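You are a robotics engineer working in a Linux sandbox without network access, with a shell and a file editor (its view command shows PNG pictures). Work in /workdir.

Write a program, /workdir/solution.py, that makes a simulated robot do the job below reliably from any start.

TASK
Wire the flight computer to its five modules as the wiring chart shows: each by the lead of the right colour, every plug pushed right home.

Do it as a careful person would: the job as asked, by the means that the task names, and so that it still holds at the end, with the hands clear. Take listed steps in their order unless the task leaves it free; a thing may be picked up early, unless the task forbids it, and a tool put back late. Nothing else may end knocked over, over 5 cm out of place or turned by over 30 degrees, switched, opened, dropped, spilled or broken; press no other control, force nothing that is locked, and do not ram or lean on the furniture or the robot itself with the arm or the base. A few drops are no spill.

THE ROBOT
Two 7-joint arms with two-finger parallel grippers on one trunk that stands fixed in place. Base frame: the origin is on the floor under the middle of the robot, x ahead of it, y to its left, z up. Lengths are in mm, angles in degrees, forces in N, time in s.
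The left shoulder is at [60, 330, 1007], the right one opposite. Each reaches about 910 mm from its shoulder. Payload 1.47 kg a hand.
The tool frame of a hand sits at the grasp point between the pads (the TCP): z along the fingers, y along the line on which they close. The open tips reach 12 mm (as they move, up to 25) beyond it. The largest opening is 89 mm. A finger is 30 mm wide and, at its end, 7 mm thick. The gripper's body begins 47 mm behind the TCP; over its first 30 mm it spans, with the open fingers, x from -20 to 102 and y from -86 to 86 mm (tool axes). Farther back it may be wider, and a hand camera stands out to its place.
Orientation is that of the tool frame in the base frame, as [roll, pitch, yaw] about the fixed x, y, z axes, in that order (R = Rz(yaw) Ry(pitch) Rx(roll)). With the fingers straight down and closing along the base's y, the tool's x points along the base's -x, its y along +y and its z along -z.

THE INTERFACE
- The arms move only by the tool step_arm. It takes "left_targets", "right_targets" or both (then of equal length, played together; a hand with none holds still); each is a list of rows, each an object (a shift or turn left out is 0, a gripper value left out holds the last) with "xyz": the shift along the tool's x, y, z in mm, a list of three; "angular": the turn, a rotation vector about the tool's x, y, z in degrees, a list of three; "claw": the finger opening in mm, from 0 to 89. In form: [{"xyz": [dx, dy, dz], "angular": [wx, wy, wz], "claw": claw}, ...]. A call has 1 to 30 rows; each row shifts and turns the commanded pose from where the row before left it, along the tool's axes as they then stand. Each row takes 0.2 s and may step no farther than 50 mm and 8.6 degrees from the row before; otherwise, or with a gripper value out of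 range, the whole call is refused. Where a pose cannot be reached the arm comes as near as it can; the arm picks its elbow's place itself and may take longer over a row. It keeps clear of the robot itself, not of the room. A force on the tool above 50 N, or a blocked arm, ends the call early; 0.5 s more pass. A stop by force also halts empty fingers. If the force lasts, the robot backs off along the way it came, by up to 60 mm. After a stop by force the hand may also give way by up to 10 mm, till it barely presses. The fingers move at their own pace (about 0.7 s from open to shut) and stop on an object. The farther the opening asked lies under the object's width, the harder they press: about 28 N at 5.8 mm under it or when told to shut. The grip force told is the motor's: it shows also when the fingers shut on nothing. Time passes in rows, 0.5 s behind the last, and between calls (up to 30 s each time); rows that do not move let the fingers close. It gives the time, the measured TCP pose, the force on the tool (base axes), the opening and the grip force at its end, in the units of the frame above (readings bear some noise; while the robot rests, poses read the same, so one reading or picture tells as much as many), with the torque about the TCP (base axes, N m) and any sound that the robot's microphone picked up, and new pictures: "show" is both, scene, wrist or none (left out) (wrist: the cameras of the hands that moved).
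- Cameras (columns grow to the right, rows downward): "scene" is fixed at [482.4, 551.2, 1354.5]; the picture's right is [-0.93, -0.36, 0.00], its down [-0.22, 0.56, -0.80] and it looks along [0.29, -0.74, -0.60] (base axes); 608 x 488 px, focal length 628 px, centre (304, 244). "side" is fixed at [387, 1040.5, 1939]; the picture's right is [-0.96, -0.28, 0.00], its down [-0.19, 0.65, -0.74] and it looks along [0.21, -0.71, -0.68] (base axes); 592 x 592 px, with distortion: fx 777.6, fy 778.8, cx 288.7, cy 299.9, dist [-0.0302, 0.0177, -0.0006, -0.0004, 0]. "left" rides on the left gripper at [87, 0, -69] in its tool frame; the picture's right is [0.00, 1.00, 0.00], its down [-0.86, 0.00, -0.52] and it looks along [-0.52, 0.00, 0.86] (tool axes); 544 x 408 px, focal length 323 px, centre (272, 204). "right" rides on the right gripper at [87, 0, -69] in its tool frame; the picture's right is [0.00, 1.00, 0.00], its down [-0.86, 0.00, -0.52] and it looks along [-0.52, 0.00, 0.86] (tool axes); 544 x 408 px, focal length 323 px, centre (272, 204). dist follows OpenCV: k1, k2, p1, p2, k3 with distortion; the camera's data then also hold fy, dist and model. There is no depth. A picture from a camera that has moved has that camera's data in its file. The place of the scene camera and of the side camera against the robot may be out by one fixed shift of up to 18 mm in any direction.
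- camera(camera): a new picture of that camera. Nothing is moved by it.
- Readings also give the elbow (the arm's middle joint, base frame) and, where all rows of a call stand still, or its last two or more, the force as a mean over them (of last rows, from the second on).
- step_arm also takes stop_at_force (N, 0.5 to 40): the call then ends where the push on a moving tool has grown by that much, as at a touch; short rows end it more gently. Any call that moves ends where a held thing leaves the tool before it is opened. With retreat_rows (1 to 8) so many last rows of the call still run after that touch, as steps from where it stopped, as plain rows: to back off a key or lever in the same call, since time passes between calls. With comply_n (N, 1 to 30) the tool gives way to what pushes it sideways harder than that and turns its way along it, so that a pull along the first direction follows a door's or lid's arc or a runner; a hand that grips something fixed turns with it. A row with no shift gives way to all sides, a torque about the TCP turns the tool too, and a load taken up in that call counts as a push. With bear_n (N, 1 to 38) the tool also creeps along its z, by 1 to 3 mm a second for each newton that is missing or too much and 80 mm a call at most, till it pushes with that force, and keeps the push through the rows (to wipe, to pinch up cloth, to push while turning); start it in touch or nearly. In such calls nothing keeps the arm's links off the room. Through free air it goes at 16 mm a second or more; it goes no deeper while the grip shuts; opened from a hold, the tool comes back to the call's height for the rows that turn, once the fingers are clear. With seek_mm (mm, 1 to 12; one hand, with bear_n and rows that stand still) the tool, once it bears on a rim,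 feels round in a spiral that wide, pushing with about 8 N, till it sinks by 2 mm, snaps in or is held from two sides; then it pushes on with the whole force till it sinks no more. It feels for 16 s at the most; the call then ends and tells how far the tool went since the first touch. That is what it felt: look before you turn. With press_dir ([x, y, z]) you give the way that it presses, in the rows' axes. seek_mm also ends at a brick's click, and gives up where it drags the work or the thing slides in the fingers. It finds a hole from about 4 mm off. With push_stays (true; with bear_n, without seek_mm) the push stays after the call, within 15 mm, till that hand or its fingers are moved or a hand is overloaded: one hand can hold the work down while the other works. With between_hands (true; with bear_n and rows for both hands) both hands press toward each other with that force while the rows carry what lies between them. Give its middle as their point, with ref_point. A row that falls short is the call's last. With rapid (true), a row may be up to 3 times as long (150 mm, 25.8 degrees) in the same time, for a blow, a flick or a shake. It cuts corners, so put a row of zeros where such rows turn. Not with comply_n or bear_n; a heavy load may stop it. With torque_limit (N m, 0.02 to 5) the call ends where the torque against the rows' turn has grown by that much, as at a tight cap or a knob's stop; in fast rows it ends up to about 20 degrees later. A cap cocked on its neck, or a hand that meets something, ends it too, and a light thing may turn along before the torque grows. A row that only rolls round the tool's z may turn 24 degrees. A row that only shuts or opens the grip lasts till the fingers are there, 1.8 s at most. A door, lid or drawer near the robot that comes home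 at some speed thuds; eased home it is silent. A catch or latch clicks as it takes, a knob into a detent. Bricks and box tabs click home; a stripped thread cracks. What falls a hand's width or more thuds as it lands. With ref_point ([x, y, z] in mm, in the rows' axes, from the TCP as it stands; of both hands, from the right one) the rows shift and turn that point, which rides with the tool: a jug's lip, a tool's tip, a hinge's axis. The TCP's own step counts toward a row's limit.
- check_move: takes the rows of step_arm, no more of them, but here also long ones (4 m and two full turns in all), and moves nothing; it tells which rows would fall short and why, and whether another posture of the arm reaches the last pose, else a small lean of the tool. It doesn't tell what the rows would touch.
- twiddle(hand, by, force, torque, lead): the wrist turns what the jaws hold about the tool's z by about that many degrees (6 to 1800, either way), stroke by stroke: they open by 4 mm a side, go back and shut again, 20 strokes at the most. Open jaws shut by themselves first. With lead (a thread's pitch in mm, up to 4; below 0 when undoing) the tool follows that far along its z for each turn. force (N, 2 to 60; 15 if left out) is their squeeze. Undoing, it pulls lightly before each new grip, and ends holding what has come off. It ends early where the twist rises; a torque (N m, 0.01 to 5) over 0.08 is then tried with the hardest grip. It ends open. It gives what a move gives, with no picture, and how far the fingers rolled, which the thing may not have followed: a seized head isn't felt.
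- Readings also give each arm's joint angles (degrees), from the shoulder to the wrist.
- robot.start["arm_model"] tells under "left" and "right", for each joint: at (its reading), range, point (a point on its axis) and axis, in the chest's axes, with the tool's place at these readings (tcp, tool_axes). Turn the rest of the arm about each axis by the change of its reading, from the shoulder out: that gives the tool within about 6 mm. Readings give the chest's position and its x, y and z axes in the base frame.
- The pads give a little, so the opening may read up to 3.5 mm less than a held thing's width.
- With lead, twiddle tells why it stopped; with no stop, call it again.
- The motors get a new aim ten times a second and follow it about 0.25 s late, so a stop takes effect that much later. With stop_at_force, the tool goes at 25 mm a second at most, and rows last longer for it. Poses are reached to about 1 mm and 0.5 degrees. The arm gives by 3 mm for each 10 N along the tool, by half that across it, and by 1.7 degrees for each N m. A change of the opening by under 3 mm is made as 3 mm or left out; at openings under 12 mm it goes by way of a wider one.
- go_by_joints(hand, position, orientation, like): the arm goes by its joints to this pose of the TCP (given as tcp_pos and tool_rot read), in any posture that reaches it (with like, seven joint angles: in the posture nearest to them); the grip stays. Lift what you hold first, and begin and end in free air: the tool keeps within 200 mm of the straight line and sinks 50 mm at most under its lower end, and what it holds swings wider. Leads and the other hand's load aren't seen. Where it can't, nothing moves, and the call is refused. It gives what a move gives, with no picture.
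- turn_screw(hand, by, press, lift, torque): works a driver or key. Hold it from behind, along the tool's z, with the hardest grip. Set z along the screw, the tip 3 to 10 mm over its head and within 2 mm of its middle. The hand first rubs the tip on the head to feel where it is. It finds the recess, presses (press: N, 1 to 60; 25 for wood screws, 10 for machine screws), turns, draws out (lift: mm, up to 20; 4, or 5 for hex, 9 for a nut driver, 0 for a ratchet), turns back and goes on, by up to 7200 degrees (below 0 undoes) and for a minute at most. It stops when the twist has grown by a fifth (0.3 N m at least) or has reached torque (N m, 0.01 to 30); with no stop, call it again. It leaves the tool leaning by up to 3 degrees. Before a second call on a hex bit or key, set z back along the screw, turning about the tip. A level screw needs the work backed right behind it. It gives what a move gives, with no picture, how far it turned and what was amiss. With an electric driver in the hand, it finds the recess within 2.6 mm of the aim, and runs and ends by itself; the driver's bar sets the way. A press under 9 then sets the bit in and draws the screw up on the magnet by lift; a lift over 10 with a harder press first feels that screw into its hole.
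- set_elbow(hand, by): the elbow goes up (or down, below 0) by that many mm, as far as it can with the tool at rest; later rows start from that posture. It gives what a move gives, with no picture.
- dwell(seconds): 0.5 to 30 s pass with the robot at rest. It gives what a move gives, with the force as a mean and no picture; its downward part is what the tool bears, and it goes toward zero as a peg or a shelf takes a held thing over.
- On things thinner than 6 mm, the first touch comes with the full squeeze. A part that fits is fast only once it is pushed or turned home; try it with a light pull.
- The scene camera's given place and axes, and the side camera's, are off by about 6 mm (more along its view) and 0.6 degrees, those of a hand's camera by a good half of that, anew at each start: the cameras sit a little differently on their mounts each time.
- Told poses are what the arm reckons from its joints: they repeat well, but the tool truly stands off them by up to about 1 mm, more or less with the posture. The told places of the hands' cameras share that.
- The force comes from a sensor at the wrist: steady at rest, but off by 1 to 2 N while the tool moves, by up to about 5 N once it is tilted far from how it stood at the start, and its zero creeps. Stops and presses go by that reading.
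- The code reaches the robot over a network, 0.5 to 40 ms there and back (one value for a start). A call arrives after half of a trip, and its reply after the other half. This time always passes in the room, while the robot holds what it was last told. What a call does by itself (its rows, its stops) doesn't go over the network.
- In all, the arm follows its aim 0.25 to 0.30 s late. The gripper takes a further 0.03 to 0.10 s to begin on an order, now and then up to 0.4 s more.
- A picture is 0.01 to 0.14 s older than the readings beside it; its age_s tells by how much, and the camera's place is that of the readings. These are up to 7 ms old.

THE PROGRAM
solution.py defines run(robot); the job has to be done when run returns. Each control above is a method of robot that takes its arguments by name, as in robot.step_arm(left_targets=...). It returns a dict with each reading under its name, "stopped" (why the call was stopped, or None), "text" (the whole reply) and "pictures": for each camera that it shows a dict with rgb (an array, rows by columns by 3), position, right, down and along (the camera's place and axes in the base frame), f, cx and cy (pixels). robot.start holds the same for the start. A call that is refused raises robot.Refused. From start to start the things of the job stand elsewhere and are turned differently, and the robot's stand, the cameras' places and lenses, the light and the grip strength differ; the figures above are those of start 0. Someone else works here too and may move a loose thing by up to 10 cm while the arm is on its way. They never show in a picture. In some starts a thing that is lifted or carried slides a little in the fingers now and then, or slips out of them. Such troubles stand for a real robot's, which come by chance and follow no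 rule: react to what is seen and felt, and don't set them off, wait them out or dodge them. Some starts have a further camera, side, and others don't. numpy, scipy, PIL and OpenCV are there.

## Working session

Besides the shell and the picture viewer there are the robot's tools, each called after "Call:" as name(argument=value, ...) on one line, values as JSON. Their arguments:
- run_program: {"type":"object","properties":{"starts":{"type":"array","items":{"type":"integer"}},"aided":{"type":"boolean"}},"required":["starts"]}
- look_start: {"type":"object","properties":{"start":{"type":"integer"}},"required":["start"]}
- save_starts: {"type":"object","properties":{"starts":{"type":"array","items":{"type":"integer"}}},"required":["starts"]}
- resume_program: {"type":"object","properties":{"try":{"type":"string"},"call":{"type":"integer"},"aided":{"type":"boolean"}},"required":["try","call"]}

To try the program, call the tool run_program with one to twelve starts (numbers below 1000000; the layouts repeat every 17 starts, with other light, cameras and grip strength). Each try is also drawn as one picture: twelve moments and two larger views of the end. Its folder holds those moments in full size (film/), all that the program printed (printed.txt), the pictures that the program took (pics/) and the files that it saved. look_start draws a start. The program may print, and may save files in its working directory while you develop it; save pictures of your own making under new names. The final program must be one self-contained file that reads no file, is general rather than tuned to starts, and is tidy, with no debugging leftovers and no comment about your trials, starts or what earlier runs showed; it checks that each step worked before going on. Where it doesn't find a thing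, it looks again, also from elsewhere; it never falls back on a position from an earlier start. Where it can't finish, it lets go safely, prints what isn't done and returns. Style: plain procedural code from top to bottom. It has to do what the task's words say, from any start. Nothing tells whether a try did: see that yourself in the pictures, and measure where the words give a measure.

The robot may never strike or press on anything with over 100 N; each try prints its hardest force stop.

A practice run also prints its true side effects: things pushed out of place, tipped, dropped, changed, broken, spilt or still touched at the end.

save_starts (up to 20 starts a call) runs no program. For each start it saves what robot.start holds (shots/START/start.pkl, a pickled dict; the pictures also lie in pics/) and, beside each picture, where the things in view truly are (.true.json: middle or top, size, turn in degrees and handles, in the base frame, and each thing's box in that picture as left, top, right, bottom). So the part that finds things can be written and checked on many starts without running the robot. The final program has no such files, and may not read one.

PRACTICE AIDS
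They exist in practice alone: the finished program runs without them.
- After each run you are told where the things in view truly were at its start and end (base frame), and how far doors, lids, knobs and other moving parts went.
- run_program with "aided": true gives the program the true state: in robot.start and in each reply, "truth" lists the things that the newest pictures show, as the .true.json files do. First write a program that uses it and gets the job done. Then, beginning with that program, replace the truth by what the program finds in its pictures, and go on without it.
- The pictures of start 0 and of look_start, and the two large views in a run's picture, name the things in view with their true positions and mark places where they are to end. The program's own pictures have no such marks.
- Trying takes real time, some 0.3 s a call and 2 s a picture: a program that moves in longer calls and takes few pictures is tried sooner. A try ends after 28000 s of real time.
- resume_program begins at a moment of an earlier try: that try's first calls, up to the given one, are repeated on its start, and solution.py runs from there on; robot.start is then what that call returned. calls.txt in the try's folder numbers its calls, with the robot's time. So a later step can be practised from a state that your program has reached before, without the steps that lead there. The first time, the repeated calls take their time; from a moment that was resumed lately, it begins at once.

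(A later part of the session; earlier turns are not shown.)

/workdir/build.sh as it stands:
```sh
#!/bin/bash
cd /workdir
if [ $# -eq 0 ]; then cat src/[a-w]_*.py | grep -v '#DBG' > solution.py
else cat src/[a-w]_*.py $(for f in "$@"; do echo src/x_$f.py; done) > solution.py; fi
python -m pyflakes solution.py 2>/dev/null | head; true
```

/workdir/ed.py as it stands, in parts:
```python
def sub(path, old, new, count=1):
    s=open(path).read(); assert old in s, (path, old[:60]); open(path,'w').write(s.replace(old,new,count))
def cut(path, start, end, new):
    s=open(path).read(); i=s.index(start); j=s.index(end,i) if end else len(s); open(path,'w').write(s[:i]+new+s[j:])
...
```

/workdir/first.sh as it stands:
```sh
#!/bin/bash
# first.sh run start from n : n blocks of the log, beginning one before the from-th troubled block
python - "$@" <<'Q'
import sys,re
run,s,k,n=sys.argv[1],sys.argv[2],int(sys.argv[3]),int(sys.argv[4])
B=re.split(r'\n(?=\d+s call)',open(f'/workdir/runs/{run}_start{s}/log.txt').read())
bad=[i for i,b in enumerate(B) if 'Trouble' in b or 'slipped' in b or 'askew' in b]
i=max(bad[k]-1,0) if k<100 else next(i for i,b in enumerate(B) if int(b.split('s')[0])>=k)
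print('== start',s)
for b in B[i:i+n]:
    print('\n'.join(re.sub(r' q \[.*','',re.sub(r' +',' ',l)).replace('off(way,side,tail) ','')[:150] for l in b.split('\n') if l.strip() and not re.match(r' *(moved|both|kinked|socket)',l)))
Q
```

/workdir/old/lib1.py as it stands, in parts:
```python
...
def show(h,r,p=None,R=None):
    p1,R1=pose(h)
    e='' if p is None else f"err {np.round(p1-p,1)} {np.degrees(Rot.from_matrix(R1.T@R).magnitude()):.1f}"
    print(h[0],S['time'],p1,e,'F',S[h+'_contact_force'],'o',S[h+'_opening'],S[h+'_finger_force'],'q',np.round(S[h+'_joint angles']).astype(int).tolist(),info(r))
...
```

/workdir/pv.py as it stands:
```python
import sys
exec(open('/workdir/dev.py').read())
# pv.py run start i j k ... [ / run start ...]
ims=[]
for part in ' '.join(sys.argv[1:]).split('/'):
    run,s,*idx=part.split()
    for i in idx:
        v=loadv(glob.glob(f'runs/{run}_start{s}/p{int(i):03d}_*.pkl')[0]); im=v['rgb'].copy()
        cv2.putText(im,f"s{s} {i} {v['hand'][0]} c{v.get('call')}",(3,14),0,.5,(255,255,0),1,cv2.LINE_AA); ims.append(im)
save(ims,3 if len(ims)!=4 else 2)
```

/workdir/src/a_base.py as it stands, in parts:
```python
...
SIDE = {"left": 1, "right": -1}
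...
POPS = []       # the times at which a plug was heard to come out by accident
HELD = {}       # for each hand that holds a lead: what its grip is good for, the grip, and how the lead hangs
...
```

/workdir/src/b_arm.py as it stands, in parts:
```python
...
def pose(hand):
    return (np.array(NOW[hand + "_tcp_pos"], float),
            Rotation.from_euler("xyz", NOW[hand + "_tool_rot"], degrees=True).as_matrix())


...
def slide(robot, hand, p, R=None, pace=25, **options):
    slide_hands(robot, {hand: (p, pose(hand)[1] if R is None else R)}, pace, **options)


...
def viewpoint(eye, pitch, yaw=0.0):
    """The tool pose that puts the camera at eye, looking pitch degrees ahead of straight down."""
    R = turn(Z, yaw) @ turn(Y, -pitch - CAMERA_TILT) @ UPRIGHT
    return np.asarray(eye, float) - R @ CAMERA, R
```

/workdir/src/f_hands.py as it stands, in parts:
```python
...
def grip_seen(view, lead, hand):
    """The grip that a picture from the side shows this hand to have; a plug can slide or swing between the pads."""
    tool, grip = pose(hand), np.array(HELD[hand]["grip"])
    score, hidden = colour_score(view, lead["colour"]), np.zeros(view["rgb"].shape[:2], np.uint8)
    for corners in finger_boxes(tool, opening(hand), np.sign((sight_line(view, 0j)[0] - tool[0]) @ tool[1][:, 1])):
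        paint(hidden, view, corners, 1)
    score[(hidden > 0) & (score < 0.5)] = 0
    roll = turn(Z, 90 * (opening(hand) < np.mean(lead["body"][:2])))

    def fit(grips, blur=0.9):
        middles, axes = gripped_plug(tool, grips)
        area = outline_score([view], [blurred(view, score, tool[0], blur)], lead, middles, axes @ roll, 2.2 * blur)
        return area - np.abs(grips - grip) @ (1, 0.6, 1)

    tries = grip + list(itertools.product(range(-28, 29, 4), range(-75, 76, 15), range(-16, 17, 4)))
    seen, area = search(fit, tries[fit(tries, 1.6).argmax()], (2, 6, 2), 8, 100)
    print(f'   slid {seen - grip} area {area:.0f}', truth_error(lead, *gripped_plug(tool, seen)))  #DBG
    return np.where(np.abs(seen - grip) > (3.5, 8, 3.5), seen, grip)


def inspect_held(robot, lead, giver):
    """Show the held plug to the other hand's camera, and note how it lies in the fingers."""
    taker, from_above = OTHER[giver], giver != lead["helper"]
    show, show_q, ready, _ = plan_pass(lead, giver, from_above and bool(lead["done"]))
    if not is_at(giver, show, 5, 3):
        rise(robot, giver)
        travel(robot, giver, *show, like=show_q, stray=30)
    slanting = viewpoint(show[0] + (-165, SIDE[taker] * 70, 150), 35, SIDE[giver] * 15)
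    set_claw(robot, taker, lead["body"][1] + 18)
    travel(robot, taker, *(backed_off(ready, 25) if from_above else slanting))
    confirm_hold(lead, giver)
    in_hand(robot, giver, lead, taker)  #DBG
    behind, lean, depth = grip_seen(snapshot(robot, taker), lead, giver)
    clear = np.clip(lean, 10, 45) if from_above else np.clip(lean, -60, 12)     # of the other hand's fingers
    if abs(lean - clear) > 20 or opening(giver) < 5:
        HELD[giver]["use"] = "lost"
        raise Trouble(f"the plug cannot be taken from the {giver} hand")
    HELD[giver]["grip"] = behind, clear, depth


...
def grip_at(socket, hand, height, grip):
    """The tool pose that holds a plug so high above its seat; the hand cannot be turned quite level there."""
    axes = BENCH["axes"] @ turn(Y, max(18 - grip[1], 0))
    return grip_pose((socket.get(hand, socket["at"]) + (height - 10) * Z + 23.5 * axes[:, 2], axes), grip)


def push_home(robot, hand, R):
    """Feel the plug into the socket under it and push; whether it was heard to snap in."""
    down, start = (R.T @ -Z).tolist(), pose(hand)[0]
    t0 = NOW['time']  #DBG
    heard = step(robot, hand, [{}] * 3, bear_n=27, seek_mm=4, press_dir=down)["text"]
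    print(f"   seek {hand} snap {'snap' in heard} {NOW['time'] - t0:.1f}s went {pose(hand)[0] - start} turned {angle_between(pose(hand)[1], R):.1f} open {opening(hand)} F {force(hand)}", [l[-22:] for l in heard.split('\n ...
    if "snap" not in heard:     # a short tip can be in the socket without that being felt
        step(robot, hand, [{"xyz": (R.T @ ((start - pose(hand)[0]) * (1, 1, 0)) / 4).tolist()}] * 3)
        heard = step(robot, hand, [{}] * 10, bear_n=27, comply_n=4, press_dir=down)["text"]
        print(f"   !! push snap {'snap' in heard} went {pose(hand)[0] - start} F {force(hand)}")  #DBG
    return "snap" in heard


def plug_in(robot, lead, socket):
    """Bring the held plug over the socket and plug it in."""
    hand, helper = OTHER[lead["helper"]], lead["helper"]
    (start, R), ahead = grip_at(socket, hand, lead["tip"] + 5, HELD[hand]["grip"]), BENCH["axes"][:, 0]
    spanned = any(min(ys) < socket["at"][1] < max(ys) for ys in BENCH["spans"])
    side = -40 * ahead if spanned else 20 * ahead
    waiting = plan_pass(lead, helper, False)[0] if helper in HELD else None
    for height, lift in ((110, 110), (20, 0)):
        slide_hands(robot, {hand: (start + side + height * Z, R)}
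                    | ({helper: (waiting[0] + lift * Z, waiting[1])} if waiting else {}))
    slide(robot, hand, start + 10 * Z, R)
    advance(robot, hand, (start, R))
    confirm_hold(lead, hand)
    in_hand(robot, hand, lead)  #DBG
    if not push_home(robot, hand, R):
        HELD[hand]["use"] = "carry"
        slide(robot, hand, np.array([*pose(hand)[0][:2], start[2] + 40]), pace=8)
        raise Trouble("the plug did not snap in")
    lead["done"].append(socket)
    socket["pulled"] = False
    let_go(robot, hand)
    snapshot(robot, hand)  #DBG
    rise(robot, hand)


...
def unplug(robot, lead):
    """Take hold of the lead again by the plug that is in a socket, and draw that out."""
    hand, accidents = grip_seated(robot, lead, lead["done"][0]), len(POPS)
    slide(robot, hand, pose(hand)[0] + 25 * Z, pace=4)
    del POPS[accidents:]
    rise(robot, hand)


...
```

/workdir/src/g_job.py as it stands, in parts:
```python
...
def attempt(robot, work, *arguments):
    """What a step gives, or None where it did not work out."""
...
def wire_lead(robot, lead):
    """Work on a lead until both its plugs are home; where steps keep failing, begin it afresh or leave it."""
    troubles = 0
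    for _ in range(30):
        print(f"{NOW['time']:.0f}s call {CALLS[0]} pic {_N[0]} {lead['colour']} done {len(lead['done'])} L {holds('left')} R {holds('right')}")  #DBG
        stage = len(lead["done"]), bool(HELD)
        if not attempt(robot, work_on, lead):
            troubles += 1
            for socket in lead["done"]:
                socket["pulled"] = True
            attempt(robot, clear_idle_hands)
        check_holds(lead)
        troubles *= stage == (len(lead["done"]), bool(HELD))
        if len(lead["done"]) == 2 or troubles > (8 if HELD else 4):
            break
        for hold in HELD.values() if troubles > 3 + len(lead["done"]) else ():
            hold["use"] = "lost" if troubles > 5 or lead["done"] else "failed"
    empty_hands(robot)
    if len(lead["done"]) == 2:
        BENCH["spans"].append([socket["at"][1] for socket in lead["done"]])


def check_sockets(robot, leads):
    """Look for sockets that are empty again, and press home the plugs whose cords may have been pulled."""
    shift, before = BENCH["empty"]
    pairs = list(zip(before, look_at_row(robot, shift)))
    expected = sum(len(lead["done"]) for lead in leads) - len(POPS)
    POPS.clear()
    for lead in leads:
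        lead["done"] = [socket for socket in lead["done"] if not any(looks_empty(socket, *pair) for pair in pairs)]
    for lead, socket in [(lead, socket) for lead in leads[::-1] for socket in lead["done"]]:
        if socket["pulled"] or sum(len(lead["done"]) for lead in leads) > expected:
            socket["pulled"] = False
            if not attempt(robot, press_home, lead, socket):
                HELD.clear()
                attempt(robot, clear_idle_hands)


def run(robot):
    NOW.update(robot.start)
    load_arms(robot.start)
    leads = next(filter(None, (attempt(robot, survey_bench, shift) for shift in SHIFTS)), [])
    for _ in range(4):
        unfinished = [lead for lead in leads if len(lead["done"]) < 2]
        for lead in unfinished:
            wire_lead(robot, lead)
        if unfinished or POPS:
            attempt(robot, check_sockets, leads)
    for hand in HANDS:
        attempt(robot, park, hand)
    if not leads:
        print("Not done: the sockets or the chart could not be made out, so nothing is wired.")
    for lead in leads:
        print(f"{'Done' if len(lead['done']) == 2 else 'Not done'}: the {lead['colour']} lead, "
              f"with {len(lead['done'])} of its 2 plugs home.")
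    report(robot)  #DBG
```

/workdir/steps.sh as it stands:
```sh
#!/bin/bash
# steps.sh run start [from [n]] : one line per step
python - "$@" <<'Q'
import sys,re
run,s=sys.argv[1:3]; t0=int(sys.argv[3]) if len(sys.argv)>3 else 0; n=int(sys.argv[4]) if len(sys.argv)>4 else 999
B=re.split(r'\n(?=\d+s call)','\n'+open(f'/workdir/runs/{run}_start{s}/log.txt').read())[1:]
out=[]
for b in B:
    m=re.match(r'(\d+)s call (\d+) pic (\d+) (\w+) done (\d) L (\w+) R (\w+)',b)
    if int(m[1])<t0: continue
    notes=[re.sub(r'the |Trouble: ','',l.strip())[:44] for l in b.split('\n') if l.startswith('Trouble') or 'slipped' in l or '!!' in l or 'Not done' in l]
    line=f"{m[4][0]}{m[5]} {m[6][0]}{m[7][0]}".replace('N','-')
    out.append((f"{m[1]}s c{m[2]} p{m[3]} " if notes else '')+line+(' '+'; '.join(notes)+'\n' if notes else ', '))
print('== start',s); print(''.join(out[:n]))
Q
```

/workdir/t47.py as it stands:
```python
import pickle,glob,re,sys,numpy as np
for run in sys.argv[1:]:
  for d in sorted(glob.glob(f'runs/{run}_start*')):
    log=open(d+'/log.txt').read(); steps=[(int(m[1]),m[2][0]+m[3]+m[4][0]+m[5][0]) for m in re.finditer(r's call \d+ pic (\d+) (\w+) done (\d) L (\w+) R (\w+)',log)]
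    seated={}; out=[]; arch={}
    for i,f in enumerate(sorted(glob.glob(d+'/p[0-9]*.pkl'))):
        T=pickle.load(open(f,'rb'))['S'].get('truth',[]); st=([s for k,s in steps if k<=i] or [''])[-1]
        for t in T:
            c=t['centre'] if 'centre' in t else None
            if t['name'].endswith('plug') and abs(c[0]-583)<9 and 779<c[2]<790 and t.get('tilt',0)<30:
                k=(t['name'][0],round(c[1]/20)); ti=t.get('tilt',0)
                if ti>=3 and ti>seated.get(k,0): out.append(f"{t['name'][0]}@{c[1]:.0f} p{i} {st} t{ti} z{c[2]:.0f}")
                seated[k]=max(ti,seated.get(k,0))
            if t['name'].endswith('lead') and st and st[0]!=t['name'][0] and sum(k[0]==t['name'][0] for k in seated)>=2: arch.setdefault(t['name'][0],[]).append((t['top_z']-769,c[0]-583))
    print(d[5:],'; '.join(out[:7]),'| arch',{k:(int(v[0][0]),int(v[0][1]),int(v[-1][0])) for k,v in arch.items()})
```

View /workdir/v/a.png

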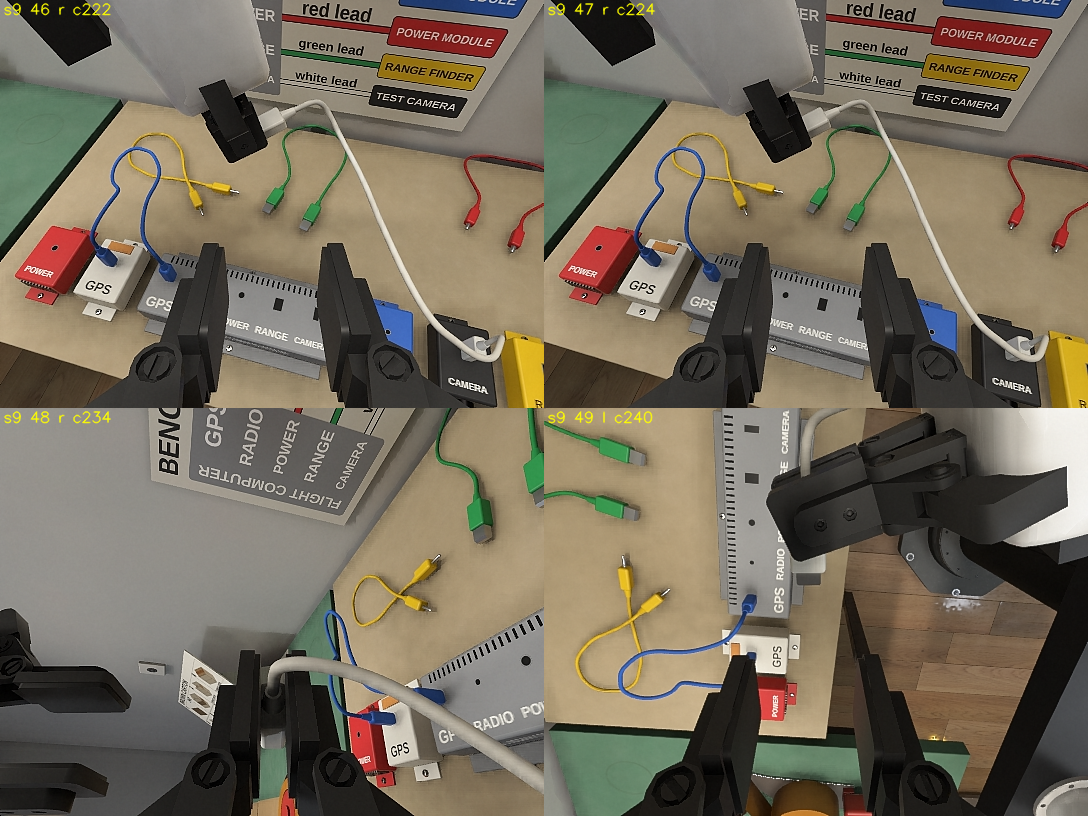

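```bash
cd /workdir; cat > e1.py <<'E'
from ed import *
sub(F,'viewpoint(show[0] + (-165, SIDE[taker] * 70, 150), 35, SIDE[giver] * 15)','viewpoint(show[0] + (-130, SIDE[taker] * 70, 170), 25, SIDE[giver] * 15)')
sub(F,'return np.where(np.abs(seen - grip) > (3.5, 8, 3.5), seen, grip)','return np.where((np.abs(seen - grip) > (3.5, 8, 3.5)) & (area > 60), seen, grip)')
sub(F,'grip_at(socket, hand, lead["tip"] + 5, HELD[hand]["grip"])','grip_at(socket, hand, lead["tip"] + 9, HELD[hand]["grip"])')
sub(F,'''    slide(robot, hand, start + 10 * Z, R)
''','''    slide(robot, hand, start + 7 * Z, R)
''')
sub(F,'''    socket["pulled"] = False
''','')
sub(F,'''    down, start = (R.T @ -Z).tolist(), pose(hand)[0]
''','''    down, start, accidents = (R.T @ -Z).tolist(), pose(hand)[0], len(POPS)
''')
sub(F,'''    return "snap" in heard
''','''    del POPS[accidents:]
    return "snap" in heard
''')
sub(G,'''            for socket in lead["done"]:
                socket["pulled"] = True
''','')
cut(G,'    for lead, socket in [(lead, socket) for lead in leads[::-1]','\n\ndef run(robot)','''    if sum(len(lead["done"]) for lead in leads) > expected:
        for lead, socket in [(lead, socket) for lead in leads for socket in lead["done"]]:
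            if not attempt(robot, press_home, lead, socket):
                HELD.clear()
                attempt(robot, clear_idle_hands)
''')
sub(G,'"""Look for sockets that are empty again, and press home the plugs whose cords may have been pulled."""','"""Look for sockets that are empty again; if more plugs were heard to come out, press them all home."""')
E
python e1.py; sed -n '/^def check_sockets/,/^def run/p' src/g_job.py; grep -h "pop" runs/02[4-7]_start*/log.txt | head -20; cat ed.py
```

```text
def check_sockets(robot, leads):
    """Look for sockets that are empty again; if more plugs were heard to come out, press them all home."""
    shift, before = BENCH["empty"]
    pairs = list(zip(before, look_at_row(robot, shift)))
    expected = sum(len(lead["done"]) for lead in leads) - len(POPS)
    POPS.clear()
    for lead in leads:
        lead["done"] = [socket for socket in lead["done"] if not any(looks_empty(socket, *pair) for pair in pairs)]
    if sum(len(lead["done"]) for lead in leads) > expected:
        for lead, socket in [(lead, socket) for lead in leads for socket in lead["done"]]:
            if not attempt(robot, press_home, lead, socket):
                HELD.clear()
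                attempt(robot, clear_idle_hands)


def run(robot):
   !! 503 ['heard: pop']
   !! 934 ['heard: pop']
   !! 205 ['heard: pop']
   !! 455 ['heard: pop']
   !! 491 ['heard: pop']
   !! 911 ['heard: pop']
   !! 912 ['heard: pop']
   !! 914 ['heard: pop']
   !! 1388 ['heard: pop']
   !! 2133 ['heard: pop']
   !! 367 ['heard: pop']
   !! 584 ['heard: pop']
   !! 670 ['heard: pop']
   !! 697 ['heard: pop']
   !! 365 ['heard: pop']
def sub(path, old, new, count=1):
    s=open(path).read(); assert old in s, (path, old[:60]); open(path,'w').write(s.replace(old,new,count))
def cut(path, start, end, new):
    s=open(path).read(); i=s.index(start); j=s.index(end,i) if end else len(s); open(path,'w').write(s[:i]+new+s[j:])
A,B,C,D,E,F,G=('src/'+n+'.py' for n in 'a_base b_arm c_see d_row e_plug f_hands g_job'.split())
```

```bash
cd /workdir; ./build.sh dev
```

```text
(no output)
```

Call:
run_program(starts=[102,103,104,105,108,110,112,116,117], aided=true)

```text
start 102: the program ran to its end; ended at 866 s after 654 calls; force stops 0; side effects: none; picture: runs/028_start102/film.png
truly, at the start (base frame, mm): white lead middle [793.0, 135.0, 744.0]; white plug middle [681.0, 156.0, 745.0], turned -87.0 degrees; white plug middle [690.0, 100.0, 745.0], turned -86.0 degrees; yellow lead middle [818.0, 47.0, 744.0]; yellow plug middle [708.0, 41.0, 746.0], turned -71.0 degrees; yellow plug middle [719.0, -15.0, 746.0], turned -72.0 degrees; green lead middle [805.0, -101.0, 743.0]; green plug middle [695.0, -71.0, 746.0], turned -91.0 degrees; green plug middle [694.0, -127.0, 746.0], turned -91.0 degrees; blue lead middle [845.0, -226.0, 743.0]; blue plug middle [742.0, -180.0, 746.0], turned -87.0 degrees; blue plug middle [745.0, -236.0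, 746.0], turned -87.0 degrees; red lead middle [841.0, -380.0, 743.0]; red plug middle [758.0, -355.0, 746.0], turned -117.0 degrees; red plug middle [732.0, -405.0, 746.0], turned -117.0 degrees; yellow camera box middle [385.0, 465.0, 758.0], turned -88.0 degrees
truly, at the end (base frame, mm): white lead middle [525.0, -247.0, 817.0]; white plug middle [583.0, -315.0, 783.0], turned 0.0 degrees; white plug middle [583.0, -167.0, 783.0], turned -180.0 degrees; yellow lead middle [636.0, -147.0, 812.0]; yellow plug middle [583.0, -240.0, 781.0], turned -179.0 degrees; yellow plug middle [583.0, -44.0, 781.0], turned 0.0 degrees; green lead middle [625.0, -262.0, 828.0]; green plug middle [583.0, -126.0, 781.0], turned 180.0 degrees; green plug middle [583.0, -390.0, 781.0], turned 0.0 degrees; blue lead middle [634.0, 34.0, 795.0]; blue plug middle [583.0, 70.0, 781.0], turned 90.0 degrees; blue plug middle [583.0, -3.0, 781.0], turned 0.0 degrees; red lead middle [552.0, 20.0, 797.0]; red plug middle [583.0, -85.0, 783.0], turned 0.0 degrees; red plug middle [583.0, 145.0, 783.0], turned -90.0 degrees; red tape gun middle [464.0, 349.0, 769.0], turned 2.0 degrees
Trouble: the plug did not snap in

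start 103: the program ran to its end; ended at 735 s after 569 calls; force stops 0; side effects: none; picture: runs/028_start103/film.png
truly, at the start (base frame, mm): white lead middle [826.0, 221.0, 743.0]; white plug middle [722.0, 262.0, 745.0], turned -97.0 degrees; white plug middle [715.0, 207.0, 745.0], turned -97.0 degrees; yellow lead middle [801.0, 114.0, 743.0]; yellow plug middle [687.0, 126.0, 746.0], turned -82.0 degrees; yellow plug middle [695.0, 70.0, 746.0], turned -82.0 degrees; green lead middle [788.0, 9.0, 743.0]; green plug middle [679.0, -22.0, 746.0], turned -60.0 degrees; green plug middle [707.0, -70.0, 746.0], turned -60.0 degrees; blue lead middle [790.0, -155.0, 743.0]; blue plug middle [689.0, -129.0, 746.0], turned -107.0 degrees; blue plug middle [673.0, -182.0, 746.0], turned -107.0 degrees; red lead middle [842.0, -245.0, 743.0]; red plug middle [740.0, -195.0, 746.0], turned -84.0 degrees; red plug middle [746.0, -250.0, 746.0], turned -85.0 degrees; red tape gun middle [464.0, 449.0, 769.0], turned 2.0 degrees
truly, at the end (base frame, mm): white lead middle [523.0, -148.0, 821.0]; white plug middle [583.0, -215.0, 783.0], turned 0.0 degrees; white plug middle [583.0, -67.0, 783.0], turned 180.0 degrees; yellow lead middle [629.0, -52.0, 811.0]; yellow plug middle [583.0, 56.0, 781.0], turned -180.0 degrees; yellow plug middle [583.0, -140.0, 781.0], turned -1.0 degrees; green lead middle [624.0, -162.0, 826.0]; green plug middle [583.0, -26.0, 781.0], turned 180.0 degrees; green plug middle [583.0, -290.0, 781.0], turned 0.0 degrees; blue lead middle [547.0, 185.0, 817.0]; blue plug middle [583.0, 170.0, 781.0], turned -90.0 degrees; blue plug middle [583.0, 97.0, 781.0], turned 0.0 degrees; red lead middle [618.0,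 123.0, 799.0]; red plug middle [584.0, 245.0, 783.0], turned 90.0 degrees; red plug middle [583.0, 15.0, 783.0], turned 0.0 degrees; red tape gun middle [464.0, 449.0, 769.0], turned 2.0 degrees

start 104: the program ran to its end; ended at 745 s after 562 calls; force stops 0; side effects: none; picture: runs/028_start104/film.png
truly, at the start (base frame, mm): white lead middle [802.0, 180.0, 744.0]; white plug middle [714.0, 250.0, 745.0], turned -113.0 degrees; white plug middle [692.0, 198.0, 745.0], turned -113.0 degrees; yellow lead middle [808.0, 135.0, 743.0]; yellow plug middle [692.0, 156.0, 746.0], turned -90.0 degrees; yellow plug middle [702.0, 101.0, 746.0], turned -87.0 degrees; green lead middle [794.0, 5.0, 743.0]; green plug middle [680.0, 6.0, 746.0], turned -77.0 degrees; green plug middle [693.0, -48.0, 746.0], turned -77.0 degrees; blue lead middle [834.0, -146.0, 743.0]; blue plug middle [730.0, -119.0, 746.0], turned -99.0 degrees; blue plug middle [722.0, -175.0, 746.0], turned -99.0 degrees; red lead middle [814.0, -329.0, 743.0]; red plug middle [724.0, -263.0, 746.0], turned -111.0 degrees; red plug middle [703.0, -315.0, 746.0], turned -111.0 degrees; red tape gun middle [464.0, 449.0, 769.0], turned 2.0 degrees
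truly, at the end (base frame, mm): white lead middle [644.0, -148.0, 824.0]; white plug middle [583.0, -67.0, 783.0], turned -179.0 degrees; white plug middle [583.0, -215.0, 783.0], turned -1.0 degrees; yellow lead middle [541.0, -41.0, 791.0]; yellow plug middle [583.0, -140.0, 781.0], turned 0.0 degrees; yellow plug middle [583.0, 56.0, 781.0], turned 180.0 degrees; green lead middle [625.0, -162.0, 830.0]; green plug middle [583.0, -26.0, 781.0], turned 180.0 degrees; green plug middle [583.0, -290.0, 782.0], turned 0.0 degrees; blue lead middle [635.0, 165.0, 846.0]; blue plug middle [583.0, 170.0, 781.0], turned -180.0 degrees; blue plug middle [583.0, 97.0, 781.0], turned 0.0 degrees; red lead middle [534.0, 135.0, 831.0]; red plug middle [583.0, 15.0, 783.0], turned 0.0 degrees; red plug middle [583.0, 245.0, 783.0], turned 179.0 degrees; red tape gun middle [464.0, 449.0, 769.0], turned 2.0 degrees

start 105: the program ran to its end; ended at 875 s after 680 calls; force stops 0; side effects: none; picture: runs/028_start105/film.png
truly, at the start (base frame, mm): white lead middle [771.0, 180.0, 743.0]; white plug middle [660.0, 191.0, 745.0], turned -81.0 degrees; white plug middle [668.0, 136.0, 745.0], turned -81.0 degrees; yellow lead middle [804.0, -28.0, 743.0]; yellow plug middle [706.0, 31.0, 746.0], turned -107.0 degrees; yellow plug middle [690.0, -23.0, 746.0], turned -107.0 degrees; green lead middle [830.0, -140.0, 743.0]; green plug middle [740.0, -70.0, 746.0], turned -112.0 degrees; green plug middle [719.0, -122.0, 746.0], turned -112.0 degrees; blue lead middle [856.0, -216.0, 744.0]; blue plug middle [757.0, -185.0, 746.0], turned -55.0 degrees; blue plug middle [790.0, -231.0, 746.0], turned -55.0 degrees; red lead middle [781.0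, -347.0, 743.0]; red plug middle [669.0, -346.0, 746.0], turned -76.0 degrees; red plug middle [683.0, -401.0, 746.0], turned -76.0 degrees; red tape gun middle [464.0, 349.0, 769.0], turned 2.0 degrees
truly, at the end (base frame, mm): white lead middle [523.0, -247.0, 819.0]; white plug middle [583.0, -315.0, 784.0], turned 0.0 degrees; white plug middle [583.0, -167.0, 783.0], turned 179.0 degrees; yellow lead middle [585.0, -142.0, 801.0]; yellow plug middle [583.0, -44.0, 781.0], turned 180.0 degrees; yellow plug middle [583.0, -240.0, 781.0], turned 0.0 degrees; green lead middle [624.0, -262.0, 828.0]; green plug middle [583.0, -126.0, 781.0], turned 180.0 degrees; green plug middle [583.0, -390.0, 782.0], turned 0.0 degrees; blue lead middle [636.0, 17.0, 799.0]; blue plug middle [583.0, 70.0, 781.0], turned 90.0 degrees; blue plug middle [583.0, -3.0, 781.0], turned 1.0 degrees; red lead middle [631.0, 34.0, 824.0]; red plug middle [583.0, 145.0, 783.0], turned 177.0 degrees; red plug middle [583.0, -85.0, 783.0], turned 0.0 degrees; red tape gun middle [464.0, 349.0, 769.0], turned 2.0 degrees

start 108: the program ran to its end; ended at 1501 s after 1125 calls; force stops 0; side effects: none; picture: runs/028_start108/film.png
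truly, at the start (base frame, mm): white lead middle [825.0, 104.0, 744.0]; white plug middle [723.0, 154.0, 745.0], turned -103.0 degrees; white plug middle [714.0, 97.0, 745.0], turned -102.0 degrees; yellow lead middle [779.0, 64.0, 743.0]; yellow plug middle [674.0, 21.0, 746.0], turned -55.0 degrees; yellow plug middle [708.0, -24.0, 746.0], turned -55.0 degrees; green lead middle [832.0, -110.0, 743.0]; green plug middle [722.0, -72.0, 746.0], turned -84.0 degrees; green plug middle [728.0, -128.0, 746.0], turned -84.0 degrees; blue lead middle [853.0, -233.0, 742.0]; blue plug middle [751.0, -203.0, 746.0], turned -81.0 degrees; blue plug middle [760.0, -259.0, 746.0], turned -81.0 degrees; red lead middle [822.0, -359.0, 743.0]; red plug middle [728.0, -297.0, 746.0], turned -109.0 degrees; red plug middle [710.0, -350.0, 746.0], turned -109.0 degrees; red tape gun middle [464.0, 349.0, 769.0], turned 2.0 degrees
truly, at the end (base frame, mm): white lead middle [791.0, -4.0, 754.0]; white plug middle [673.0, -50.0, 750.0], turned 38.0 degrees; white plug middle [757.0, 126.0, 753.0], turned 39.0 degrees; yellow lead middle [639.0, -147.0, 818.0]; yellow plug middle [583.0, -44.0, 781.0], turned -180.0 degrees; yellow plug middle [583.0, -240.0, 781.0], turned -1.0 degrees; green lead middle [542.0, -258.0, 823.0]; green plug middle [583.0, -390.0, 781.0], turned 0.0 degrees; green plug middle [583.0, -126.0, 781.0], turned 179.0 degrees; blue lead middle [625.0, 22.0, 795.0]; blue plug middle [583.0, 70.0, 781.0], turned 90.0 degrees; blue plug middle [583.0, -3.0, 781.0], turned -1.0 degrees; red lead middle [624.0, 31.0, 802.0]; red plug middle [583.0, 145.0, 783.0], turned 179.0 degrees; red plug middle [584.0, -85.0, 783.0], turned -1.0 degrees
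Trouble: the right hand missed the lead
Trouble: the cord is in the way of the right hand
Trouble: the plug cannot be taken from the left hand
Trouble: no plug is seen hanging
Trouble: the lead cannot be reached
Trouble: there is no room for the fingers
Trouble: the left hand did not get to [664. -57. 869.]
CAP

start 110: the program ran to its end; ended at 839 s after 631 calls; force stops 0; side effects: none; picture: runs/028_start110/film.png
truly, at the start (base frame, mm): white lead middle [786.0, 169.0, 743.0]; white plug middle [677.0, 145.0, 745.0], turned -63.0 degrees; white plug middle [703.0, 95.0, 745.0], turned -63.0 degrees; yellow lead middle [796.0, 38.0, 743.0]; yellow plug middle [687.0, 4.0, 746.0], turned -58.0 degrees; yellow plug middle [717.0, -43.0, 746.0], turned -59.0 degrees; green lead middle [823.0, -174.0, 744.0]; green plug middle [734.0, -106.0, 746.0], turned -115.0 degrees; green plug middle [709.0, -156.0, 747.0], turned -116.0 degrees; blue lead middle [828.0, -204.0, 744.0]; blue plug middle [697.0, -200.0, 746.0], turned -84.0 degrees; blue plug middle [749.0, -271.0, 746.0], turned -73.0 degrees; red lead middle [869.0, -351.0, 742.0]; red plug middle [787.0, -320.0, 746.0], turned -75.0 degrees; red plug middle [801.0, -374.0, 746.0], turned -75.0 degrees; red tape gun middle [464.0, 349.0, 769.0], turned 2.0 degrees
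truly, at the end (base frame, mm): white lead middle [643.0, -248.0, 818.0]; white plug middle [583.0, -167.0, 783.0], turned 180.0 degrees; white plug middle [583.0, -315.0, 784.0], turned -1.0 degrees; yellow lead middle [635.0, -149.0, 813.0]; yellow plug middle [583.0, -44.0, 781.0], turned -180.0 degrees; yellow plug middle [583.0, -240.0, 781.0], turned -1.0 degrees; green lead middle [621.0, -262.0, 833.0]; green plug middle [583.0, -390.0, 782.0], turned 180.0 degrees; green plug middle [583.0, -126.0, 781.0], turned -1.0 degrees; blue lead middle [522.0, 54.0, 834.0]; blue plug middle [583.0, -3.0, 781.0], turned 0.0 degrees; blue plug middle [583.0, 70.0, 781.0], turned 179.0 degrees; red lead middle [623.0, 17.0, 805.0]; red plug middle [583.0, 145.0, 783.0], turned 92.0 degrees; red plug middle [583.0, -85.0, 783.0], turned 0.0 degrees; red tape gun middle [464.0, 349.0, 769.0], turned 2.0 degrees
Trouble: the plug did not snap in

start 112: the program ran to its end; ended at 889 s after 664 calls; force stops 0; side effects: none; picture: runs/028_start112/film.png
truly, at the start (base frame, mm): white lead middle [825.0, 158.0, 743.0]; white plug middle [713.0, 147.0, 745.0], turned -70.0 degrees; white plug middle [733.0, 94.0, 745.0], turned -70.0 degrees; yellow lead middle [780.0, 24.0, 743.0]; yellow plug middle [666.0, 20.0, 746.0], turned -74.0 degrees; yellow plug middle [682.0, -34.0, 746.0], turned -74.0 degrees; green lead middle [829.0, -169.0, 744.0]; green plug middle [733.0, -99.0, 746.0], turned -113.0 degrees; green plug middle [720.0, -158.0, 746.0], turned -113.0 degrees; blue lead middle [826.0, -255.0, 744.0]; blue plug middle [719.0, -218.0, 746.0], turned -95.0 degrees; blue plug middle [710.0, -280.0, 746.0], turned -91.0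 degrees; red lead middle [860.0, -337.0, 743.0]; red plug middle [787.0, -253.0, 746.0], turned -88.0 degrees; red plug middle [789.0, -309.0, 746.0], turned -88.0 degrees; red tape gun middle [464.0, 349.0, 769.0], turned 2.0 degrees
truly, at the end (base frame, mm): white lead middle [644.0, -248.0, 821.0]; white plug middle [583.0, -167.0, 783.0], turned 179.0 degrees; white plug middle [583.0, -315.0, 783.0], turned 0.0 degrees; yellow lead middle [632.0, -136.0, 807.0]; yellow plug middle [583.0, -44.0, 781.0], turned 180.0 degrees; yellow plug middle [583.0, -240.0, 781.0], turned 0.0 degrees; green lead middle [625.0, -262.0, 831.0]; green plug middle [583.0, -126.0, 781.0], turned 180.0 degrees; green plug middle [583.0, -390.0, 781.0], turned 0.0 degrees; blue lead middle [641.0, 58.0, 806.0]; blue plug middle [583.0, 70.0, 781.0], turned 180.0 degrees; blue plug middle [583.0, -3.0, 781.0], turned -1.0 degrees; red lead middle [622.0, 46.0, 853.0]; red plug middle [583.0, -85.0, 783.0], turned -2.0 degrees; red plug middle [583.0, 145.0, 783.0], turned 90.0 degrees; red tape gun middle [464.0, 349.0, 769.0], turned 2.0 degrees

start 116: the program ran to its end; ended at 1502 s after 1206 calls; force stops 0; side effects: none; picture: runs/028_start116/film.png
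truly, at the start (base frame, mm): white lead middle [816.0, 117.0, 743.0]; white plug middle [705.0, 104.0, 745.0], turned -69.0 degrees; white plug middle [725.0, 51.0, 745.0], turned -69.0 degrees; yellow lead middle [809.0, -88.0, 743.0]; yellow plug middle [721.0, -16.0, 746.0], turned -115.0 degrees; yellow plug middle [697.0, -66.0, 746.0], turned -115.0 degrees; green lead middle [804.0, -229.0, 744.0]; green plug middle [720.0, -154.0, 746.0], turned -120.0 degrees; green plug middle [692.0, -202.0, 746.0], turned -120.0 degrees; blue lead middle [844.0, -285.0, 743.0]; blue plug middle [776.0, -228.0, 746.0], turned -87.0 degrees; blue plug middle [779.0, -284.0, 746.0], turned -88.0 degrees; red lead middle [805.0, -378.0, 743.0]; red plug middle [693.0, -386.0, 746.0], turned -72.0 degrees; red plug middle [711.0, -439.0, 746.0], turned -72.0 degrees; red tape gun middle [464.0, 299.0, 769.0], turned 2.0 degrees
truly, at the end (base frame, mm): white lead middle [815.0, 117.0, 743.0]; white plug middle [705.0, 104.0, 745.0], turned -69.0 degrees; white plug middle [723.0, 51.0, 745.0], turned -68.0 degrees; yellow lead middle [637.0, -200.0, 830.0]; yellow plug middle [583.0, -94.0, 781.0], turned 180.0 degrees; yellow plug middle [583.0, -290.0, 781.0], turned 0.0 degrees; green lead middle [542.0, -312.0, 830.0]; green plug middle [583.0, -440.0, 781.0], turned 0.0 degrees; green plug middle [583.0, -176.0, 781.0], turned 180.0 degrees; blue lead middle [601.0, 10.0, 854.0]; blue plug middle [583.0, -53.0, 781.0], turned 1.0 degrees; blue plug middle [583.0, 20.0, 781.0], turned 90.0 degrees; red lead middle [535.0, -17.0, 830.0]; red plug middle [584.0, -135.0, 783.0], turned 1.0 degrees; red plug middle [583.0, 95.0, 783.0], turned 180.0 degrees; yellow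 camera box middle [385.0, 415.0, 758.0], turned -88.0 degrees
Trouble: the five modules cannot be told apart
Trouble: the plug did not snap in
Trouble: the lead cannot be reached
Trouble: the plug is no longer where it was
Trouble: there is no room for the fingers
CAP

start 117: the program ran to its end; ended at 855 s after 692 calls; force stops 0; side effects: none; picture: runs/028_start117/film.png
truly, at the start (base frame, mm): white lead middle [774.0, 89.0, 744.0]; white plug middle [690.0, 164.0, 745.0], turned -117.0 degrees; white plug middle [665.0, 114.0, 745.0], turned -116.0 degrees; yellow lead middle [806.0, 33.0, 743.0]; yellow plug middle [694.0, 49.0, 746.0], turned -84.0 degrees; yellow plug middle [698.0, -7.0, 746.0], turned -85.0 degrees; green lead middle [782.0, -140.0, 743.0]; green plug middle [698.0, -61.0, 746.0], turned -119.0 degrees; green plug middle [673.0, -111.0, 746.0], turned -120.0 degrees; blue lead middle [829.0, -220.0, 744.0]; blue plug middle [718.0, -189.0, 746.0], turned -93.0 degrees; blue plug middle [719.0, -243.0, 746.0], turned -92.0 degrees; red lead middle [779.0, -384.0, 743.0]; red plug middle [668.0, -368.0, 746.0], turned -84.0 degrees; red plug middle [674.0, -424.0, 746.0], turned -84.0 degrees; red tape gun middle [464.0, 349.0, 769.0], turned 2.0 degrees
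truly, at the end (base frame, mm): white lead middle [523.0, -249.0, 820.0]; white plug middle [583.0, -315.0, 783.0], turned 1.0 degrees; white plug middle [583.0, -167.0, 783.0], turned 179.0 degrees; yellow lead middle [637.0, -149.0, 819.0]; yellow plug middle [583.0, -44.0, 781.0], turned -180.0 degrees; yellow plug middle [583.0, -240.0, 781.0], turned -1.0 degrees; green lead middle [542.0, -261.0, 828.0]; green plug middle [583.0, -390.0, 781.0], turned 0.0 degrees; green plug middle [583.0, -126.0, 781.0], turned 180.0 degrees; blue lead middle [642.0, 48.0, 802.0]; blue plug middle [583.0, 70.0, 781.0], turned -180.0 degrees; blue plug middle [583.0, -3.0, 781.0], turned -1.0 degrees; red lead middle [534.0, 34.0, 830.0]; red plug middle [583.0, -85.0, 783.0], turned 0.0 degrees; red plug middle [583.0, 145.0, 783.0], turned -180.0 degrees; red tape gun middle [464.0, 349.0, 769.0], turned 2.0 degrees
Trouble: the plug is no longer where it was
```

```bash
cd /workdir; python t47.py 028 | cut -c1-200; ./steps.sh 028 108 | cut -c1-200; ./steps.sh 028 116 | cut -c1-200
```

```text
028_start102  | arch {'b': (60, 52, 60), 'w': (95, -57, 67), 'y': (68, 54, 66), 'r': (64, -31, 64)}
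028_start103  | arch {'b': (151, -23, 73), 'w': (84, -59, 69), 'y': (73, 56, 68), 'r': (66, 37, 65)}
028_start104  | arch {'b': (115, 52, 112), 'w': (72, 61, 70), 'y': (80, -55, 61), 'r': (78, -49, 78)}
028_start105  | arch {'b': (62, 53, 61), 'w': (78, -60, 69), 'y': (88, -18, 61), 'r': (73, 48, 72)}
028_start108 r@-85 p145 r1rN t3 z783 | arch {'b': (59, 52, 58), 'y': (75, 55, 67), 'r': (75, 51, 63), 'g': (74, -41, 74)}
028_start110  | arch {'b': (124, -55, 83), 'w': (74, 60, 67), 'y': (74, 55, 67), 'r': (59, 40, 59)}
028_start112  | arch {'b': (87, 63, 61), 'w': (73, 60, 67), 'y': (75, 55, 66), 'r': (119, 39, 119)}
028_start116  | arch {'b': (140, 18, 140), 'y': (74, 55, 73), 'r': (75, -48, 75), 'g': (76, -41, 76)}
028_start117  | arch {'b': (101, 60, 60), 'w': (88, -58, 69), 'y': (75, 55, 66), 'r': (76, -49, 76)}
== start 108
b0 --, b0 -f, b0 rf, b1 -f, b1 r-, w0 --, w0 f-, w0 fr, 264s c209 p44 w1 f- right hand missed lead
289s c226 p46 w1 f- !! stopped 241 step_arm stopped in row 2 (ri; cord is in way of right hand
314s c246 p48 w1 f- !! stopped 259 step_arm stopped in row 2 (ri; cord is in way of right hand
341s c267 p50 w1 f- !! stopped 281 step_arm stopped in row 2 (ri; cord is in way of right hand
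364s c286 p52 w1 f- plug cannot be taken from left hand
383s c302 p54 w1 l- !! 307 ['heard: thud']
401s c311 p54 w1 -- !! 318 ['heard: pop']
w0 -r, 439s c340 p57 w0 f- no plug is seen hanging
463s c358 p60 w0 f- no plug is seen hanging
485s c374 p63 w0 f- no plug is seen hanging
504s c390 p66 w0 f- no plug is seen hanging
w0 f-, w0 --, w0 c-, 591s c447 p75 w0 -- !! askew left front 10.1
w0 c-, 647s c483 p81 w0 -- lead cannot be reached
668s c501 p85 w0 -- !! stopped 526 step_arm stopped in row 4 (le
w0 c-, 718s c535 p90 w0 -- there is no room for fingers
758s c564 p95 w0 -- !! stopped 589 step_arm stopped in row 4 (le
w0 c-, 807s c599 p100 w0 -- lead cannot be reached
826s c617 p104 w0 -- !! askew left front 19.6
865s c648 p110 w0 c- !! refused left [729.3 143.5 895.1] [ 16.  5; left hand did not get to [664. -57. 869.]
870s c649 p110 w0 c- !! refused left [704.3  70.5 885.3] [ 16.  7
y0 --, y0 f-, 950s c710 p121 y0 fr !! push snap True went [  0.    0.1 -21. ] F
y1 f-, y1 -r, r0 --, r0 -f, r0 rf, r1 -f, 1121s c841 p144 r1 r- !! push snap True went [  0.5   0.4 -21.3] F
g0 --, g0 -c, 1203s c890 p152 g0 -- !! stopped 914 step_arm stopped in row 4 (ri
g0 -c, g0 --, g0 f-, g0 fr, 1331s c988 p170 g1 f- !! refused right [ 494.1 -213.8  990.7] [-14
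g1 -r, 1386s c1035 p177 w0 -- there is no room for fingers
1422s c1064 p182 w0 -- !! askew left front 10.1
w0 c-, w0 --, 
== start 116
b0 --, b0 -f, 158s c137 p32 b0 rf !! push snap False went [ -0.6   1.3 -16.7] ; plug did not snap in
b0 cf, b0 -f, b0 rf, b1 -f, b1 r-, 270s c215 p45 w0 -- lead cannot be reached
299s c239 p49 w0 -- lead cannot be reached
320s c258 p53 w0 -- lead cannot be reached
348s c280 p57 w0 -- lead cannot be reached
374s c301 p61 w0 -- lead cannot be reached
y0 --, y0 f-, y0 fr, y1 f-, y1 -r, r0 --, r0 -f, r0 rf, r1 -f, r1 r-, g0 --, g0 -c, g0 --, g0 c-, g0 --, g0 -c, 805s c644 p125 g0 -- plug is no longer where it was
g0 --, g0 c-, 893s c709 p136 g0 -- plug is no longer where it was
929s c737 p141 g0 -- !! stopped 762 step_arm stopped in row 1 (le; there is no room for fingers
g0 --, g0 f-, g0 fr, 1058s c836 p159 g1 f- !! refused right [ 481.9 -251.8  982.9] [-23
g1 -r, 1116s c883 p166 w0 -- lead cannot be reached
1142s c904 p170 w0 -- lead cannot be reached
1165s c923 p174 w0 -- lead cannot be reached
1187s c942 p178 w0 -- lead cannot be reached
1215s c964 p182 w0 -- lead cannot be reached
1250s c993 p188 w0 -- lead cannot be reached
1269s c1011 p192 w0 -- lead cannot be reached
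1296s c1033 p196 w0 -- lead cannot be reached
1316s c1052 p200 w0 -- lead cannot be reached
1339s c1071 p204 w0 -- lead cannot be reached
1380s c1103 p210 w0 -- lead cannot be reached
1403s c1123 p214 w0 -- lead cannot be reached
1425s c1142 p218 w0 -- lead cannot be reached
1453s c1164 p222 w0 -- lead cannot be reached
1478s c1185 p226 w0 -- lead cannot be reached
```

```bash
cd /workdir; head -30 runs/028_start116/log.txt | cut -c1-150 | head -8; ./first.sh 028 116 270 3; python pv.py 028 116 45 46 47 48 0 1
```

```text
Trouble: the five modules cannot be told apart
90s call 81 pic 21 blue done 0 L None R None
   seen [ 782.1 -285.   746.9] tail [1.0, 0.01, -0.09] thin [0.09, 0.06, 0.99] err [ 1.6 -1.   1.1] tilt 90 yaw -88.0 z [740.0, 752.0]
   seen [ 778.8 -229.6  746.4] tail [1.0, 0.01, -0.08] thin [0.08, 0.0, 1.0] err [ 1.4 -1.6  0.6] tilt 90 yaw -87.0 z [740.0, 752.0]
   kinked 0.4
   kinked 1.0
   choice right front [-18.5 -12.   22.5] at [ 778.8 -229.6  746.4] width 12 cost -20 way [-0.08, -0.14, -0.99] q [13. 57. -4. 66. -7. 52. 14.]
   relook [-0.1  0.3 -0.8] tail [1.0, 0.01, -0.01] share 0.82 err [ 1.2 -1.3 -0.3] tilt 90 yaw -87.0 z [740.0, 752.0]Traceback (most recent call last):
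  File "<stdin>", line 5, in <module>
  File "<stdin>", line 5, in <genexpr>
ValueError: invalid literal for int() with base 10: 'Trouble: the five module'
```

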